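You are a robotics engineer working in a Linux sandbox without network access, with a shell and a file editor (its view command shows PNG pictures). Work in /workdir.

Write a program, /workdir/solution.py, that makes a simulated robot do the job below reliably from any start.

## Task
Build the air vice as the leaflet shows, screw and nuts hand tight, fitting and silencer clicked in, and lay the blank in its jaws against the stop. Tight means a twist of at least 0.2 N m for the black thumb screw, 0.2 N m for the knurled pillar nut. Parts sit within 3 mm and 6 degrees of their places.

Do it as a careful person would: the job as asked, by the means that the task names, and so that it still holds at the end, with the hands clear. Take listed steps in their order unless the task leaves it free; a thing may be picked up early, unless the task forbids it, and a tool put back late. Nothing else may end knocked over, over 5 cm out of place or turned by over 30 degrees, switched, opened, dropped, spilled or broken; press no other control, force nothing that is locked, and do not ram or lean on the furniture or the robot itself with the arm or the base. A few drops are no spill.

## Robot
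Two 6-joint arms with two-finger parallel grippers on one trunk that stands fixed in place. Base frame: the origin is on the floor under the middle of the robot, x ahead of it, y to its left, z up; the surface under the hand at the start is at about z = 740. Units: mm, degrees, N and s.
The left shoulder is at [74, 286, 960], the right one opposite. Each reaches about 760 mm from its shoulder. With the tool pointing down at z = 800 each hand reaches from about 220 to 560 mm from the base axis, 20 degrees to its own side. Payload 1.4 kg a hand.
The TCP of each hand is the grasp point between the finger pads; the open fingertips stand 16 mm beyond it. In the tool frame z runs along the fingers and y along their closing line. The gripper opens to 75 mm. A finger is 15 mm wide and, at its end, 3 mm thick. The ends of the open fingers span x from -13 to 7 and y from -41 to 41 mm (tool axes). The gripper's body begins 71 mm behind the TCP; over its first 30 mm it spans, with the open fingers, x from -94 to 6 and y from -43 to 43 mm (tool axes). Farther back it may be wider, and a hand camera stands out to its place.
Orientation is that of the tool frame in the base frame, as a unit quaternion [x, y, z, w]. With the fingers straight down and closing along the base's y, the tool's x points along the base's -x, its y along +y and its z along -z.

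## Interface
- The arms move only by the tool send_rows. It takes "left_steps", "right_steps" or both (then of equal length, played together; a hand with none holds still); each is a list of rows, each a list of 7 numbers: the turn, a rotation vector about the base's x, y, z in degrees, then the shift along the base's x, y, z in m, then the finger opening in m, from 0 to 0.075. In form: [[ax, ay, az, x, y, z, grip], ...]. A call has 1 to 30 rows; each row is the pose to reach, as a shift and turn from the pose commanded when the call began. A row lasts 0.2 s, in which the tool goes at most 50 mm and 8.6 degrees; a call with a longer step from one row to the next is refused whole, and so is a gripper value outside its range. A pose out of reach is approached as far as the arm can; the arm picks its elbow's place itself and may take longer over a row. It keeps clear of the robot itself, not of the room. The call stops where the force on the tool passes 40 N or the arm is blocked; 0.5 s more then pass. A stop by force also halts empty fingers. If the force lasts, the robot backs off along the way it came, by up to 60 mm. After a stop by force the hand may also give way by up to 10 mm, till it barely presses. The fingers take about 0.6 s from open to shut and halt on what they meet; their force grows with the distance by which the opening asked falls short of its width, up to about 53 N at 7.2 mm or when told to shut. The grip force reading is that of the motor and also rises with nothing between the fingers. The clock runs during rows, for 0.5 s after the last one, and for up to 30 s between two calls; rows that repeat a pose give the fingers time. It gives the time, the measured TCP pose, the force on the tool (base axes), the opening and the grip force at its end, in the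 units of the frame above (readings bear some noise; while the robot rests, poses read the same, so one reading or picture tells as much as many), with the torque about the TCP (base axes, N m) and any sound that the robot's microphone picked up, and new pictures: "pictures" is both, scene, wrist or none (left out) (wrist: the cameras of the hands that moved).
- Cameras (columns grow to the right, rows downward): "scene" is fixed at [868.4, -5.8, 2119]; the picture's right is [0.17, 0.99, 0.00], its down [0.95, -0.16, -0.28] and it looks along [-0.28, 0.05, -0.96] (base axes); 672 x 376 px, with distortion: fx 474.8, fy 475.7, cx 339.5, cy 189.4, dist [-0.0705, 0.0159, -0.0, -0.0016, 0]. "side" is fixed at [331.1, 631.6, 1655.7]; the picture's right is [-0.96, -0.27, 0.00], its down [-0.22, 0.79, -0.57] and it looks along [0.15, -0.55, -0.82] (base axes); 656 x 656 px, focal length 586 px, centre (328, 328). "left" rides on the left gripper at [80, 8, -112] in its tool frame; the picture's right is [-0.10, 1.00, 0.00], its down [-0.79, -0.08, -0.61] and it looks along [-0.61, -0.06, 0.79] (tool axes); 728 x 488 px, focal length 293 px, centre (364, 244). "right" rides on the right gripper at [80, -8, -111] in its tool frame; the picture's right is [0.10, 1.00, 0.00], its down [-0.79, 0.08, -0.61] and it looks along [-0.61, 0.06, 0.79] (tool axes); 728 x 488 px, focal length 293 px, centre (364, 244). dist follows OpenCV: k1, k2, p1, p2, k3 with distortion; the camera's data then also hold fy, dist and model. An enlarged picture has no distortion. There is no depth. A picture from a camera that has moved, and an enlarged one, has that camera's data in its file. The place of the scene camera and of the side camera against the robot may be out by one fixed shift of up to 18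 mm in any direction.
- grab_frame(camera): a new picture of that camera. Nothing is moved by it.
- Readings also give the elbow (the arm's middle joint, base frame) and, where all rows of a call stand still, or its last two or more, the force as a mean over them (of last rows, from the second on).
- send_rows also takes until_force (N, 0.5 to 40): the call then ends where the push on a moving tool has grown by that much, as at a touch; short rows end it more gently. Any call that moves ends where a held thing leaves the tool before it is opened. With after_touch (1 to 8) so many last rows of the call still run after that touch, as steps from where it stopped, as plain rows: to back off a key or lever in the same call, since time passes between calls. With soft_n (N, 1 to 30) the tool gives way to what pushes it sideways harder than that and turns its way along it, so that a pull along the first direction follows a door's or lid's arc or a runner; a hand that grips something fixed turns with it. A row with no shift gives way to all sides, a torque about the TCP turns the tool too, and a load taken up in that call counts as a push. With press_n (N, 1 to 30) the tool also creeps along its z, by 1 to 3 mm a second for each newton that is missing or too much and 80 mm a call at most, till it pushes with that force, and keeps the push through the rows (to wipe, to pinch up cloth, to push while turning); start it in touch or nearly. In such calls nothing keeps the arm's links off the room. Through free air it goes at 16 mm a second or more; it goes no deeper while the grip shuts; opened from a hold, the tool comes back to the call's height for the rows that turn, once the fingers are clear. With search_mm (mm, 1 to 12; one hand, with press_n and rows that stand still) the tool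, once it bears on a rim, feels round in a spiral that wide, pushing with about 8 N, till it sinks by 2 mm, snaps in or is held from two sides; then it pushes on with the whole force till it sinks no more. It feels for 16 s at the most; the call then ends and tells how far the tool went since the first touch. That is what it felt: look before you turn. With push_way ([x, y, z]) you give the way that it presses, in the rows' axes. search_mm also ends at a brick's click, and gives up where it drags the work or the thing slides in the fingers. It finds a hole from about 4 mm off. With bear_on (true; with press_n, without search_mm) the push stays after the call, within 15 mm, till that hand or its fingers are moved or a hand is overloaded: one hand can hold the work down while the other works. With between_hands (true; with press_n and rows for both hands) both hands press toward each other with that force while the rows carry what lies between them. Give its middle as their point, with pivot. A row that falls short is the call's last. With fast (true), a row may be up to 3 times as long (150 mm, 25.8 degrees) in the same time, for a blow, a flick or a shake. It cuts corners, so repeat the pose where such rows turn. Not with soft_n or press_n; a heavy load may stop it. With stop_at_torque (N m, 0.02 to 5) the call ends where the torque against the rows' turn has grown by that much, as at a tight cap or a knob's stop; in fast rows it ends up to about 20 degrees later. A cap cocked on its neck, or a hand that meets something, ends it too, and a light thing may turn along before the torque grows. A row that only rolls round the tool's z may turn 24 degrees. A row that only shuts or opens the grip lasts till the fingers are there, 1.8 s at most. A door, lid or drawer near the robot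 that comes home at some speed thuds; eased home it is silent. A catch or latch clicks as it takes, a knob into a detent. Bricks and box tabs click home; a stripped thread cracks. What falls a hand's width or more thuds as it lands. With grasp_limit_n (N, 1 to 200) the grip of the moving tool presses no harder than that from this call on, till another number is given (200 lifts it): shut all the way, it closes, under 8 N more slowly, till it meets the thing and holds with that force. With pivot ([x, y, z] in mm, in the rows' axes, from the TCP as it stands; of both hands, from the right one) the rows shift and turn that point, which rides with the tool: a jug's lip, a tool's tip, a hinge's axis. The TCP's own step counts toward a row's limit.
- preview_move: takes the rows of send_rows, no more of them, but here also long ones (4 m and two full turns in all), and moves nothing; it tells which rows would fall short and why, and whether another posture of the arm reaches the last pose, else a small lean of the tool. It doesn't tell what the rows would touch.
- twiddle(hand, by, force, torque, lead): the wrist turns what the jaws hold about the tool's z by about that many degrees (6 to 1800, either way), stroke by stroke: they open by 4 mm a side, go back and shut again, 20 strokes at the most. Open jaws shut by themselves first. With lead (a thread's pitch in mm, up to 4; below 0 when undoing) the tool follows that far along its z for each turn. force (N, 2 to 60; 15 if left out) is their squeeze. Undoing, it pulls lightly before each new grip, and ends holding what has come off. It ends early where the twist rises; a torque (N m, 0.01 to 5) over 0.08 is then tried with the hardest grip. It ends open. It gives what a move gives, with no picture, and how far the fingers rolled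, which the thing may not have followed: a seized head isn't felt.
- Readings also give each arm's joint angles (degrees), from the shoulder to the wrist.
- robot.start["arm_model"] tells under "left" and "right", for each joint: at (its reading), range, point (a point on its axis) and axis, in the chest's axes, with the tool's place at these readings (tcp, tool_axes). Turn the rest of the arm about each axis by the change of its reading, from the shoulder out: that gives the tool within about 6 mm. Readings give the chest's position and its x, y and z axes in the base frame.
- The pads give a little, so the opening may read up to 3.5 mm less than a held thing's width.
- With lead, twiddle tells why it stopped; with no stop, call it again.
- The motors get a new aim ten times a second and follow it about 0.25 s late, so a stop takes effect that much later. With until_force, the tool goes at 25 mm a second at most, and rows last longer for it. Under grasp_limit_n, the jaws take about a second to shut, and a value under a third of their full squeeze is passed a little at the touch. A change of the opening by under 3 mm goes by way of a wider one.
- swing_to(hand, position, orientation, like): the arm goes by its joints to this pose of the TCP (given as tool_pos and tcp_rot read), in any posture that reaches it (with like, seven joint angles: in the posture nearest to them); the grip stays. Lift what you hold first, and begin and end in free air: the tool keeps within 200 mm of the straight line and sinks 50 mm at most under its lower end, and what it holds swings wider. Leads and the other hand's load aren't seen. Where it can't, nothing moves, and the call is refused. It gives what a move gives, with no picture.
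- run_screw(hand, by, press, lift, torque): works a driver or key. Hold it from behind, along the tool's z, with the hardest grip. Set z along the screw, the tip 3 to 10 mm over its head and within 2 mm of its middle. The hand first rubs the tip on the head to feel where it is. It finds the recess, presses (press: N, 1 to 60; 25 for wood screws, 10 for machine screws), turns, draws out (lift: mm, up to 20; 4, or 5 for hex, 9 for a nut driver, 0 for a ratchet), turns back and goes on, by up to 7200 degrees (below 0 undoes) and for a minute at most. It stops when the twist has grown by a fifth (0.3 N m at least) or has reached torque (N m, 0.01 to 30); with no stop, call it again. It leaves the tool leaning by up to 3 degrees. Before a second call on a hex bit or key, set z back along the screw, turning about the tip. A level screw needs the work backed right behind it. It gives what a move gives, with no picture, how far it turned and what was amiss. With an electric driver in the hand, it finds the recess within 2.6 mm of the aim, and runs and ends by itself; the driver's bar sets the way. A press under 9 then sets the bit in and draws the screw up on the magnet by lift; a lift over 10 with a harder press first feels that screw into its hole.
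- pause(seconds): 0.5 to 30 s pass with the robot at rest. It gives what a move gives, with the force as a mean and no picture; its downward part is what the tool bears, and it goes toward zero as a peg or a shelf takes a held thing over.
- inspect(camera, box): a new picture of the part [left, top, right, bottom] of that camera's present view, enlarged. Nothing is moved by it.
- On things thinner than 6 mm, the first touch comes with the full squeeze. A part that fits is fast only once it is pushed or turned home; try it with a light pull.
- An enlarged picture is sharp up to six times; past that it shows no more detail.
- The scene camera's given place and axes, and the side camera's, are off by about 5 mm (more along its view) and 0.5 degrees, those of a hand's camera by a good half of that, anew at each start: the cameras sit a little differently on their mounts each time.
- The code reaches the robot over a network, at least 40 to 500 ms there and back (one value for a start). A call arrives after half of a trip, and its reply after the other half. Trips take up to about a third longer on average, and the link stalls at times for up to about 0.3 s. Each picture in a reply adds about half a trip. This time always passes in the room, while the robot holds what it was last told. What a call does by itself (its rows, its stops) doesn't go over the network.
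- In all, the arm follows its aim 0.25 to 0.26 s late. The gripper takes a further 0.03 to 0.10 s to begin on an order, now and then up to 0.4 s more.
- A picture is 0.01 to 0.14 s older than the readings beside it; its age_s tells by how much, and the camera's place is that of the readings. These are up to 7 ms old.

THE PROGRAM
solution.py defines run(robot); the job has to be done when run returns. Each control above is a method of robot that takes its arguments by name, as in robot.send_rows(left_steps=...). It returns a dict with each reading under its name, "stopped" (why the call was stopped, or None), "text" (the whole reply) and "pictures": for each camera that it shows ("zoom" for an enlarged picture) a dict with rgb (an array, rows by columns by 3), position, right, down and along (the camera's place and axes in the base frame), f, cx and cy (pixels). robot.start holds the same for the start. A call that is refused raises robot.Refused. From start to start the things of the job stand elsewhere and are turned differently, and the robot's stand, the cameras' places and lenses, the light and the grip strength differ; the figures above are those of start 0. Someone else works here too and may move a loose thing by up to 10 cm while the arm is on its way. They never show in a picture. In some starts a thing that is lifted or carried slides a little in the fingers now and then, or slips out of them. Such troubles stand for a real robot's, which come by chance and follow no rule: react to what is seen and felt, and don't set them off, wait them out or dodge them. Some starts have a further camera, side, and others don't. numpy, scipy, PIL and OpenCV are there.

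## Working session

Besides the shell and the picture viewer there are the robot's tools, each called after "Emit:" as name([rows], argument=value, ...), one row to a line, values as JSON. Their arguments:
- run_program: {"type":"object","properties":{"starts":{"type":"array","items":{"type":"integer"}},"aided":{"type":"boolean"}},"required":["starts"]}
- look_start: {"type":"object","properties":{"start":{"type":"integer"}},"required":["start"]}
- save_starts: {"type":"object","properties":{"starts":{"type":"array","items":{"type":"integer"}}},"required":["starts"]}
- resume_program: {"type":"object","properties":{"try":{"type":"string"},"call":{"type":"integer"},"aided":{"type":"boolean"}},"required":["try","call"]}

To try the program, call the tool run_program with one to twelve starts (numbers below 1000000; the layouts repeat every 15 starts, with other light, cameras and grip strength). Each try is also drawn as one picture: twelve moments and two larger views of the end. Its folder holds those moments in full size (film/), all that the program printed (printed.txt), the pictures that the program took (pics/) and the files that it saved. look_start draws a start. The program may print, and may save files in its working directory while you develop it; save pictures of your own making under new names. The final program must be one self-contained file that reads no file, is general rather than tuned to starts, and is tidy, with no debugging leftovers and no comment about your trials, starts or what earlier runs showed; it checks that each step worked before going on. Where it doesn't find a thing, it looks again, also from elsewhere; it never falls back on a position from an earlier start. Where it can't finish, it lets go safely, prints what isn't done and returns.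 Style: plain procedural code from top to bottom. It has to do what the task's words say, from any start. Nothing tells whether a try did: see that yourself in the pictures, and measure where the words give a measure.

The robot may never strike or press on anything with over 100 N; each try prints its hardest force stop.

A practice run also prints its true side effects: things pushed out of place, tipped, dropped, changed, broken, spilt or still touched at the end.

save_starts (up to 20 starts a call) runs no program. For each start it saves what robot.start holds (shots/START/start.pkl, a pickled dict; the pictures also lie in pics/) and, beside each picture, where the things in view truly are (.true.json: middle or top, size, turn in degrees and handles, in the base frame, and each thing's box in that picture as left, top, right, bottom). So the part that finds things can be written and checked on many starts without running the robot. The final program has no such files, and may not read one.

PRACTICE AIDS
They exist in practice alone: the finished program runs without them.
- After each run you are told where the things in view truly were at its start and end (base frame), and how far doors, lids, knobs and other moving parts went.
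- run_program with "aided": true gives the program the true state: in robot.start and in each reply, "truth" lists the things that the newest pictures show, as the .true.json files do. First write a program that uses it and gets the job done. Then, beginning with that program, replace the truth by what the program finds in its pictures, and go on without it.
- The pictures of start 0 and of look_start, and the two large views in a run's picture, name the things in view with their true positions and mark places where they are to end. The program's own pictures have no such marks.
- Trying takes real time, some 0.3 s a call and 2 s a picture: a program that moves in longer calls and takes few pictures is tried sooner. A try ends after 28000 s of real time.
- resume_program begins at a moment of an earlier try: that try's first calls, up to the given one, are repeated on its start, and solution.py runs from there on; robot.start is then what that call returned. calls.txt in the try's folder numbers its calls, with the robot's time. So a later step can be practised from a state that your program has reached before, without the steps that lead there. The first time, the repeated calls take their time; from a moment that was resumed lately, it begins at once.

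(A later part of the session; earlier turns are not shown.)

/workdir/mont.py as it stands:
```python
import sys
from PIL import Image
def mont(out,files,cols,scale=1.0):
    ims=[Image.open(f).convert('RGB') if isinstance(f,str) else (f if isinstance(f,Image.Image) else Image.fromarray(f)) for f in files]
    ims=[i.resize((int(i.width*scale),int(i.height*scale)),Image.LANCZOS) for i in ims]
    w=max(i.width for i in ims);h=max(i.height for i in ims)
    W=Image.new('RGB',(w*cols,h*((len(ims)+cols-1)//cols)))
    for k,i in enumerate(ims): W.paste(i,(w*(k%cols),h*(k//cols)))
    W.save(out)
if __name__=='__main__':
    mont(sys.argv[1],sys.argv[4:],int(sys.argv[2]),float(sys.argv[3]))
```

```bash
cd /workdir; wc -l dev/*.py; ls runs | tail -12
```

```text
    22 dev/b1.py
    19 dev/b2.py
    39 dev/b3.py
    31 dev/b4.py
    17 dev/c1.py
    16 dev/d1.py
    15 dev/d2.py
    19 dev/d3.py
    21 dev/d4.py
     6 dev/ed.py
    10 dev/exp.py
    26 dev/f1.py
     9 dev/f2.py
     8 dev/f3.py
     6 dev/g1.py
    12 dev/g2.py
     7 dev/g3.py
    52 dev/kin.py
     4 dev/lib.py
    11 dev/lint.py
    12 dev/o1.py
    13 dev/ortho.py
     8 dev/p1.py
     2 dev/plib.py
    17 dev/plot.py
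    73 dev/pmodels.py
    19 dev/q1.py
    17 dev/reach.py
   190 dev/s1_geom.py
    57 dev/s2_shapes.py
   250 dev/s3_vision.py
    73 dev/s4_arm.py
   212 dev/s5_find.py
   228 dev/s6_move.py
   248 dev/s7_look.py
   182 dev/s8_plan.py
   397 dev/s9_work.py
     5 dev/t.py
    96 dev/tools.py
  2449 total
026_start12
027_start12
028_start12
029_start12
029_start13
029_start2
029_start9
030_start12
031_start0
031_start11
031_start14
031_start8
```

```bash
cd /workdir/dev; cat lib.py tools.py s1_geom.py s2_shapes.py
```

```text
import os
os.environ["OMP_NUM_THREADS"]="1"; os.environ["OPENBLAS_NUM_THREADS"]="1"
import glob as _g
for _f in sorted(_g.glob('/workdir/dev/s[0-9]_*.py'))+['/workdir/dev/tools.py']: exec(compile(open(_f).read(),_f,'exec'))
import pickle,sys,glob,json
sys.path.insert(0,'/workdir')
from mont import mont
np.set_printoptions(precision=2,suppress=True,linewidth=200)
def overlay(view,things,blockers=(),im=None,col=(0,255,0),s=1):
    if im is None: im=cv2.resize(view['image'],None,fx=s,fy=s,interpolation=cv2.INTER_CUBIC)
    P,_,_=visible_edges(view,things,blockers,4/s,5000)
    for u,v in (project(view,P)[0]+.5)*s-.5: cv2.circle(im,(int(round(u*8)),int(round(v*8))),6,col,-1,cv2.LINE_AA,3)
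    return im
def truth(i):
    d={}
    for f in glob.glob(f'/workdir/shots/{i}/pics/*.true.json'):
        for t in json.load(open(f))['things']: d[(t['name'],tuple(t['centre']))]=t
    return [tthing(t) for t in d.values()]
KIND={'short dowel pin':'dowel','fixed jaw':'fixed','sliding jaw':'slider','keeper strip':'keeper','stepped soft jaw':'soft','air cylinder':'cylinder','rod guard':'guard','orange tipped stop pin':'pin','trial blank':'blank','black thumb screw':'screw','knurled pillar nut':'nut'}
def tthing(t):
    k=KIND[t['name']]; R=rz(t['yaw'])
    return dict(kind=k,T=pose(R,np.array(t['centre'])-R@SHAPES[k]['middle']),tilt=t['tilt'])
def fit_dims(kind,obs,fixed=(),rounds=5,sig=1.5):
    # obs: list of dict(views,T,blockers,prior)
    f,d=PM[kind]; names=[n for n in d if n not in fixed]; d0=dict(d)
    for n in names: d[n]+=np.random.uniform(-.01,.01)
    for rd in range(rounds):
        SHAPES[kind]=f(**d); S0=SHAPES[kind]
        pert=[f(**{**d,n:d[n]+1e-5}) for n in names]
        n=len(names); A=np.zeros((n+6*len(obs),)*2); b=np.zeros(len(A)); rms=[]
        A[:n,:n]=np.eye(n)/sig**2; b[:n]=[(d0[k]-d[k])/sig**2 for k in names]
        for oi,o in enumerate(obs):
            sl=np.r_[np.arange(n),n+6*oi+np.arange(6)]; th=dict(kind=kind,T=o['T'])
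            A[np.ix_(sl[n:],sl[n:])]+=np.linalg.inv(o.get('prior',spread(5,3)))*(30 if 'mean' in o else 1)
            if 'mean' in o: b[sl[n:]]-=30*np.linalg.inv(o['prior'])@pose_twist(o['T']@inv(o['mean']),o['mean'][:3,3])
            for v in o['views']:
                eye=v['T'][:3,3]; SHAPES[kind]=S0; P,D,_=outline(th,eye); dP=[]
                for S in pert: SHAPES[kind]=S; dP.append((outline(th,eye)[0]-P)/1e-5)
                SHAPES[kind]=S0
                at,z=project(v,P); k=(z>20)&(at>5).all(1)&(at<v['size']-6).all(1)&~hidden(P,eye,[th]+o.get('blockers',[]))
                if k.sum()<5: continue
                P,D,z=P[k],D[k],z[k]; dP=np.array(dP)[:,k]; at,N=edge_normals(v,P,D)
                w=max(1.0,np.median(v['f']/z)*[1,.6,.35,.2,.1,.1,.1,.1][rd]); off,st=edges_across(v,at,N,min(2*w+1,9.9))
                W=st*np.exp(-.5*(off/w)**2); tot=W.sum(1); e=(W**2*off).sum(1)/((W**2).sum(1)+1e-12)
                push=(np.c_[N*v['f'],-((at-v['c'])*N).sum(1)]/z[:,None])@v['T'][:3,:3].T
                J=np.c_[(dP*push).sum(2).T,push,np.cross(P-o['T'][:3,3],push)]; tr=tot**2/(tot**2+.08)
                A[np.ix_(sl,sl)]+=J.T@(J*tr[:,None]); b[sl]+=J.T@(tr*e); rms.append((np.sqrt((tr*e*e).sum()/tr.sum()),tr.mean()))
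        x=np.linalg.solve(A,b)
        for i,k in enumerate(names): d[k]+=x[i]
        for oi,o in enumerate(obs): o['T']=twist_pose(x[n+6*oi:n+6*oi+6],o['T'][:3,3])@o['T']
    SHAPES[kind]=f(**d); sd=np.sqrt(np.diag(np.linalg.inv(A)))
    print(kind,' '.join('%s=%.2f%s'%(k,d[k],'(%.1f)'%s if s>.1 else '') for k,s in zip(names,sd)),'| rms,found',np.mean(rms,0))
def save_dims(): json.dump({k:v[1] for k,v in PM.items()},open('/workdir/dev/dims.json','w'))
def tool(r,h): return pose(Rotation.from_quat(r[h+'_tcp_rot']).as_matrix(),r[h+'_tool_pos'])
def rectify(v,T,ax,lim,at,s=5,g=10):
    # plane of frame T spanned by axes ax=(i,j); lim=(a0,a1,b0,b1); third coordinate = at
    a=np.arange(lim[0],lim[1],1/s); b=np.arange(lim[2],lim[3],1/s); P=np.full((len(b),len(a),3),float(at))
    P[...,ax[0]]=a[None]; P[...,ax[1]]=b[:,None]
    im=cv2.remap(v['image'],project(v,apply(T,P))[0].astype(np.float32),None,cv2.INTER_CUBIC); o=im.copy()
    for x in np.arange(np.ceil(lim[0]/g)*g,lim[1],g): u=int((x-lim[0])*s); cv2.line(o,(u,0),(u,len(b)),(255,255,0)); cv2.putText(im,'%g'%x,(u+1,10),0,.35,(255,255,255)); cv2.putText(o,'%g'%x,(u+1,10),0,.35,(255,255,255))
    for y in np.arange(np.ceil(lim[2]/g)*g,lim[3],g): u=int((y-lim[2])*s); cv2.line(o,(0,u),(len(a),u),(255,255,0)); cv2.putText(im,'%g'%y,(1,u-1),0,.35,(255,255,255)); cv2.putText(o,'%g'%y,(1,u-1),0,.35,(255,255,255))
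    return cv2.addWeighted(im,.75,o,.25,0)
# ---- development tracing (not in the final program)
import time,os,copy
DEG=np.array([1,1,1,57.3,57.3,57.3]); _L={'n':0,'t':0,'pic':0,'t0':time.time()}
def trace(*a):
    if a[0]=='TROUBLE': LIMIT['troubles']-=1
    with open('log.txt','a') as f: print('[%d %.0fs %.0fr]'%(_L['n'],_L['t'],time.time()-_L['t0']),*[('%.2f'%x if isinstance(x,(float,np.floating)) else x) for x in a],file=f)
def trace_view(name,view,things,blockers=()):
    os.makedirs('o',exist_ok=True); _L['pic']+=1
    cv2.imwrite('o/%04d_%d_%s.jpg'%(_L['n'],_L['pic'],name),(overlay(view,things,blockers) if things else view['image'])[...,::-1])
LIMIT=dict(real=3600,troubles=8)
class Cap(BaseException): pass
class Spy:
    def __init__(s,robot): s.r=robot; s.start=robot.start; s.Refused=robot.Refused; s.truth=None
    def __getattr__(s,k):
        def f(**kw):
            if time.time()-_L['t0']>LIMIT['real'] or LIMIT['troubles']<0: raise Cap()
            r=getattr(s.r,k)(**kw); _L['n']+=1; _L['t']=r.get('time_s',_L['t'])
            if r.get('truth'): s.truth=r['truth']
            if r.get('stopped'): trace('STOPPED',r['stopped'])
            for l in r.get('text','').split('\n'):
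                if l and k in ('send_rows','swing_to') and not l.startswith(('left','right','stop','time_s','chest','truth')): trace('TEXT',l[:300])
            return r
        return f
def checkpoint(world,name,say=True):
    os.makedirs('ck',exist_ok=True)
    if not os.path.exists('ck/start.pkl'): pickle.dump(world.robot.start,open('ck/start.pkl','wb'))
    w=copy.copy(world); w.robot=None; w.grasps={}; pickle.dump((w,dict(_L)),open('ck/%d.pkl'%_L['n'],'wb'))
    if say: trace('CHECKPOINT',name)
def restore(robot,path,n=None):
    if n is None: world,L,start=pickle.load(open(path,'rb'))
    else: (world,L),start=(pickle.load(open(f'/workdir/runs/{path}/ck/{k}.pkl','rb')) for k in (n,'start'))
    _L.update(n=L['n'],t=L['t']); world.robot=robot; robot.start=start; world.grasps={}; world.clicked=False; return world
_drive=drive
def drive(world,*a,**k):
    r=_drive(world,*a,**k); checkpoint(world,'',False); return r
def true_of(world,name):
    t=world.robot.truth or []
    return [(x['centre'],x['yaw'],x['tilt']) for x in (t if isinstance(t,list) else t['things']) if name in x['name']]
"""Builds the air vice of the leaflet and lays the blank in its jaws.

Lengths are in mm. Poses are 4 x 4 matrices. A small motion ("twist") is a shift followed by a
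rotation vector in radians, about a given pivot.
"""
import itertools
import re
from types import SimpleNamespace

import cv2
import numpy as np
from scipy.spatial import ConvexHull
from scipy.spatial.transform import Rotation

TABLE = 740.0
UP = np.array([0.0, 0.0, 1.0])
DOWN = np.diag([-1.0, 1.0, -1.0])


# ---------------------------------------------------------------- poses

def rot(vector):
    return cv2.Rodrigues(np.asarray(vector, float))[0]


def rotvec(R):
    return Rotation.from_matrix(R).as_rotvec()


def ry(degrees):
    return rot([0, np.radians(degrees), 0])


def rz(degrees):
    return rot([0, 0, np.radians(degrees)])


def pose(R=None, p=(0, 0, 0)):
    T = np.eye(4)
    if R is not None:
        T[:3, :3] = R
    T[:3, 3] = p
    return T


def inv(T):
    return pose(T[:3, :3].T, -T[:3, :3].T @ T[:3, 3])


def apply(T, points):
    return np.asarray(points, float) @ T[:3, :3].T + T[:3, 3]


def shifted(T, by):
    return pose(T[:3, :3], T[:3, 3] + by)


def about(R, pivot):
    return pose(R, pivot - R @ pivot)


def twist_pose(twist, pivot):
    return shifted(about(rot(twist[3:]), pivot), twist[:3])


def pose_twist(X, pivot):
    return np.r_[apply(X, pivot) - pivot, rotvec(X[:3, :3])]


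def unit(v):
    return v / (np.linalg.norm(v, axis=-1, keepdims=True) + 1e-12)


def lean(T):
    """Degrees between a pose's z and the vertical."""
    return np.degrees(np.arccos(np.clip(T[2, 2], -1, 1)))


def heading(T):
    return np.degrees(np.arctan2(T[1, 0], T[0, 0]))


def turn_onto(a, b):
    """The least rotation that takes direction a to direction b."""
    axis = np.cross(a, b)
    return rot(unit(axis) * np.arctan2(np.linalg.norm(axis), np.dot(a, b)))


def spread(mm, degrees, R=np.eye(3)):
    """Covariance of a twist, from standard deviations along and about the axes of R."""
    C = np.zeros((6, 6))
    C[:3, :3] = R @ np.diag(np.square(np.broadcast_to(mm, 3))) @ R.T
    C[3:, 3:] = R @ np.diag(np.square(np.radians(np.broadcast_to(degrees, 3)))) @ R.T
    return C


def lever(by):
    """Carries a twist over to a pivot that lies `by` farther on."""
    A = np.eye(6)
    A[:3, 3:] = np.cross(by, np.eye(3))
    return A


# ---------------------------------------------------------------- shapes

def hull_planes(points):
    """The outward planes of a convex piece, padded to a fixed number."""
    planes = np.unique(ConvexHull(points).equations.round(4), axis=0)
    return planes[np.arange(14) % len(planes)]


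def line_points(a, b, step):
    a, b = np.asarray(a, float), np.asarray(b, float)
    count = int(np.linalg.norm(b - a) / step + 1.37)
    return a + np.outer((np.arange(count) + 0.5) / count, b - a), np.tile(unit(b - a), (count, 1))


def ring_points(F, radius, z, count):
    a = (np.arange(count) + 0.5) * 2 * np.pi / count
    points = np.c_[radius * np.cos(a), radius * np.sin(a), np.full(count, z)]
    return apply(F, points), np.c_[-np.sin(a), np.cos(a), 0 * a] @ F[:3, :3].T


def box_creases(boxes, step):
    """Points and directions along the sharp edges of a union of boxes."""
    found = []
    for box, axis, i, j in itertools.product(boxes, range(3), (0, 1), (0, 1)):
        u, v = (axis + 1) % 3, (axis + 2) % 3
        ends = np.zeros((2, 3))
        ends[:, axis], ends[:, u], ends[:, v] = box[axis], box[u, i], box[v, j]
        points, directions = line_points(*ends, step)
        filled = 0
        for su, sv in itertools.product((-0.02, 0.02), repeat=2):
            probe = (points + su * np.eye(3)[u] + sv * np.eye(3)[v])[:, None]
            filled += ((probe > boxes[:, :, 0]) & (probe < boxes[:, :, 1])).all(2).any(1)
        found.append((points[filled % 2 == 1], directions[filled % 2 == 1]))
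    return found


def shape(boxes=(), lathes=(), holes=(), lines=(), lumps=(), step=0.7):
    """A model for seeing a thing and for keeping clear of it.

    boxes: (x0, x1, y0, y1, z0, z1); lathes: (frame, [(radius, z), ...]); holes: rims as
    (x, y, z, radius); lines: pairs of points; lumps: convex point sets that show no edges.
    """
    boxes = np.array(boxes, float).reshape(-1, 3, 2)
    edges = box_creases(boxes, step) + [line_points(a, b, step) for a, b in lines]
    pieces = [np.array(list(itertools.product(*box))) for box in boxes]
    pieces += [np.array(lump, float) for lump in lumps]
    cones = []
    for F, profile in lathes:
        edges += [ring_points(F, r, z, int(r * 9 + 4.37)) for r, z in profile]
        for (r0, z0), (r1, z1) in zip(profile, profile[1:]):
            if z1 > z0:
                pieces.append(np.vstack([ring_points(F, r0, z0, 12)[0], ring_points(F, r1, z1, 12)[0]]))
            if z1 > z0 + 2:
                cones.append((F, r0, z0, r1, z1))
    edges += [ring_points(pose(p=(x, y, 0)), r, z, int(r * 9 + 4.37)) for x, y, z, r in holes]
    edges.append((np.zeros((0, 3)), np.zeros((0, 3))))
    corners = np.vstack(pieces)
    middle = (corners.min(0) + corners.max(0)) / 2
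    return dict(points=np.vstack([e[0] for e in edges]), directions=np.vstack([e[1] for e in edges]),
                gaps=np.concatenate([np.full(len(e[0]), step if np.ptp(e[1], axis=0).max() < 0.1 else 0.7)
                                     for e in edges if len(e[0])] + [[]]),
                cones=cones, pieces=pieces, planes=np.array([hull_planes(p) for p in pieces]),
                centres=np.array([p.mean(0) for p in pieces]),
                radii=np.array([np.linalg.norm(p - p.mean(0), axis=1).max() for p in pieces]),
                corners=corners, middle=middle, radius=np.linalg.norm(corners - middle, axis=1).max())


def upright(x, y, profile):
    return pose(p=(x, y, 0)), profile


def drum(radius, z0, z1, x=0):
    return np.vstack([ring_points(pose(p=(x, 0, 0)), radius, z, 12)[0] for z in (z0, z1)])


def block(x0, x1, y0, y1, z0, z1):
    return list(itertools.product((x0, x1), (y0, y1), (z0, z1)))


def t_slot(face, way, half):
    """The boxes around a jaw's T slot, which goes in from x = face."""
    x0, x1, x2 = face, face + way * 4.07, face + way * 9.1
    boxes = [(*sorted((x0, x2)), -half, half, 0, 8.2)]
    for side in (-1, 1):
        boxes.append((*sorted((x0, x1)), *sorted((side * 4.96, side * half)), 8.2, 32))
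        boxes.append((*sorted((x1, x2)), *sorted((side * 9.9, side * half)), 8.2, 32))
    return boxes


def finger(side):
    """One finger, with its flat inner face at y = 0 of the tool frame."""
    def section(x0, x1, thickness, z):
        return [(x0, 0, z), (x1, 0, z), (x1, side * thickness, z), (x0, side * thickness, z)]
    tip, waist, root = section(-6, 5.8, 2.7, 16), section(-26.9, 6.6, 7, -11.3), section(-62, 7, 22.6, -50)
    heel = section(-60, 0, 19, -42) + section(-97, 7, 28, -55) + section(-97, 7, 28, -71)
    return shape(lumps=[tip + waist, waist + root, heel],
                 lines=[(tip[0], tip[1]), (tip[1], tip[2]), (tip[2], waist[2]), (waist[2], root[2]), (tip[0], waist[0])])


# Each thing's frame is at the middle of its foot. The base's x runs from the fixed jaw to the cylinder.
DECK, RAIL, RACK_TOP = 21.6, 27.7, 16.0
PLATE = [(-15.1, -36.5, DECK), (58.3, -36.5, DECK), (58.3, 36.5, DECK), (-15.1, 36.5, DECK)]
RACK_HOLES = [(x, -28, RACK_TOP, 5.5 if x < 0 else 4.2) for x in (-112, -67, -22, 23, 68)]
STEM = upright(0, 0, [(3.1, 0), (3.9, 0.9), (3.9, 8)])
SHAPES = dict(
    base=shape([(-135, 135, -64.9, 64.9, 0, DECK), (-15.8, 135, 36.6, 64.9, DECK, RAIL),
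                (-15.8, 135, -64.9, -36.6, DECK, RAIL)],
               [upright(x, y, [(3.7, RAIL), (3.7, 49.5), (2.9, 51)]) for x in (13.1, 92.2) for y in (-52, 52)]
               + [upright(x, y, [(2.9, RAIL), (2.9, 32.8), (1.7, 34.8)]) for x in (-1.9, 28.1) for y in (-52, 52)],
               [(-116, 26, DECK, 5.1), (-116, -26, DECK, 5.1), (-116, 0, DECK, 4.2), (-54.7, 37.6, DECK, 5.1)],
               [(PLATE[i - 1], PLATE[i]) for i in range(4)], step=2),
    rack=shape([(-135, 135, -52, 52, 0, RACK_TOP)],
               [upright(x, 28, [(3.7, RACK_TOP), (3.7, 26.6), (2.5, 28)]) for x in (-112, -58, -4, 50, 113)],
               RACK_HOLES, step=2),
    leaflet=shape(lumps=[block(0, 230, -210, 210, 0, 4) + [(150, -210, 280), (150, 210, 280)]], step=2,
                  lines=[((0, -210, 4), (0, 210, 4)), ((0, -210, 4), (20, -210, 41)), ((0, 210, 4), (20, 210, 41))]),
    spacer=shape(lathes=[upright(0, 0, [(9, 0), (9, 14)])], holes=[(0, 0, 14, 4.3), (0, 0, 0, 4.3)]),
    dowel=shape(lathes=[upright(0, 0, [(3.5, 0), (5, 1.7), (5, 28.3), (3.5, 30)])]),
    fixed=shape([(-19, 9.9, -38, 38, 0, 32)] + t_slot(19, -1, 38),
                holes=[(-5, y, z, r) for y, r in ((-26, 5.35), (0, 4.25), (26, 5.35)) for z in (0, 32)]),
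    screw=shape(lathes=[upright(0, 0, [(2.8, 0), (3.9, 1.5), (3.9, 42), (8, 42), (8, 52), (13.1, 52), (13.1, 66)])]),
    slider=shape([(-10.9, 10.9, -25, 25, 0, 32), (-20, 20, 25, 36, 0, 5.7), (-20, 20, -36, -25, 0, 5.7)]
                 + t_slot(-20, 1, 25) + t_slot(20, -1, 25)),
    keeper=shape([(-24, 24, -18, 18, 0, 10)],
                 holes=[(x, 7, z, r) for x, r in ((-15.1, 3.8), (0, 4.7), (15.1, 3.8)) for z in (0, 10)]),
    cylinder=shape([(-30, 30, -25, 25, 0, 42), (-20, 20, 25, 63, 6, 15.9), (-20, 20, -63, -25, 6, 15.9)],
                   [(pose(ry(-90), (0, 0, 20.3)), [(9.9, 30), (9.9, 31), (3.9, 31), (3.9, 74), (8.2, 74), (8.2, 78)])],
                   [(0, y, z, 4.5) for y in (-52, 52) for z in (6, 15.9)] + [(x, 0, 42, 4.25) for x in (-18, 18)]),
    nut=shape(lathes=[upright(0, 0, [(7.5, 0), (7.5, 23.8), (12.6, 23.8), (12.25, 37)])],
              holes=[(0, 0, 37, 4.3), (0, 0, 0, 4.3)]),
    soft=shape([(0, 7.6, -28, 28, 0, 40), (7.6, 11.6, -28, 28, 0, 35), (-4.7, 0, -4.4, 4.4, 10.5, 31.8),
                (-9.1, -4.7, -9.3, 9.3, 10.5, 31.8)]),
    guard=shape([(-16.4, 16.4, -25.5, 25.5, 33.6, 36.3), (-16.4, 16.4, 22.7, 25.5, 0, 33.6),
                 (-16.4, 16.4, -25.5, -22.7, 0, 33.6)]),
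    silencer=shape(lathes=[STEM, upright(0, 0, [(6.8, 16), (5.2, 30.1), (4, 31.5)])], lumps=[drum(7.8, 8, 16)]),
    fitting=shape(lathes=[STEM, upright(0, 0, [(7, 16), (7, 27)])], holes=[(0, 0, 27, 2.9)], lumps=[drum(7.8, 8, 16)]),
    pin=shape(lathes=[upright(0, 0, [(3.6, 0), (5, 1.6), (5, 51.6), (5, 64.5), (3.8, 66)])]),
    blank=shape([(-32, 32, -28.2, 28.2, 0, 19)]),
    finger=finger(1),
    thumb=finger(-1),
    palm=shape(lumps=[block(-97, 7, -45, 45, -90, -64), drum(33, -250, -90, -44)]),
    limb=shape(lumps=[block(-75, 45, -50, 50, -40, 300)]),
)
ROUND = ("dowel", "screw", "nut", "spacer", "silencer", "fitting", "pin")
```

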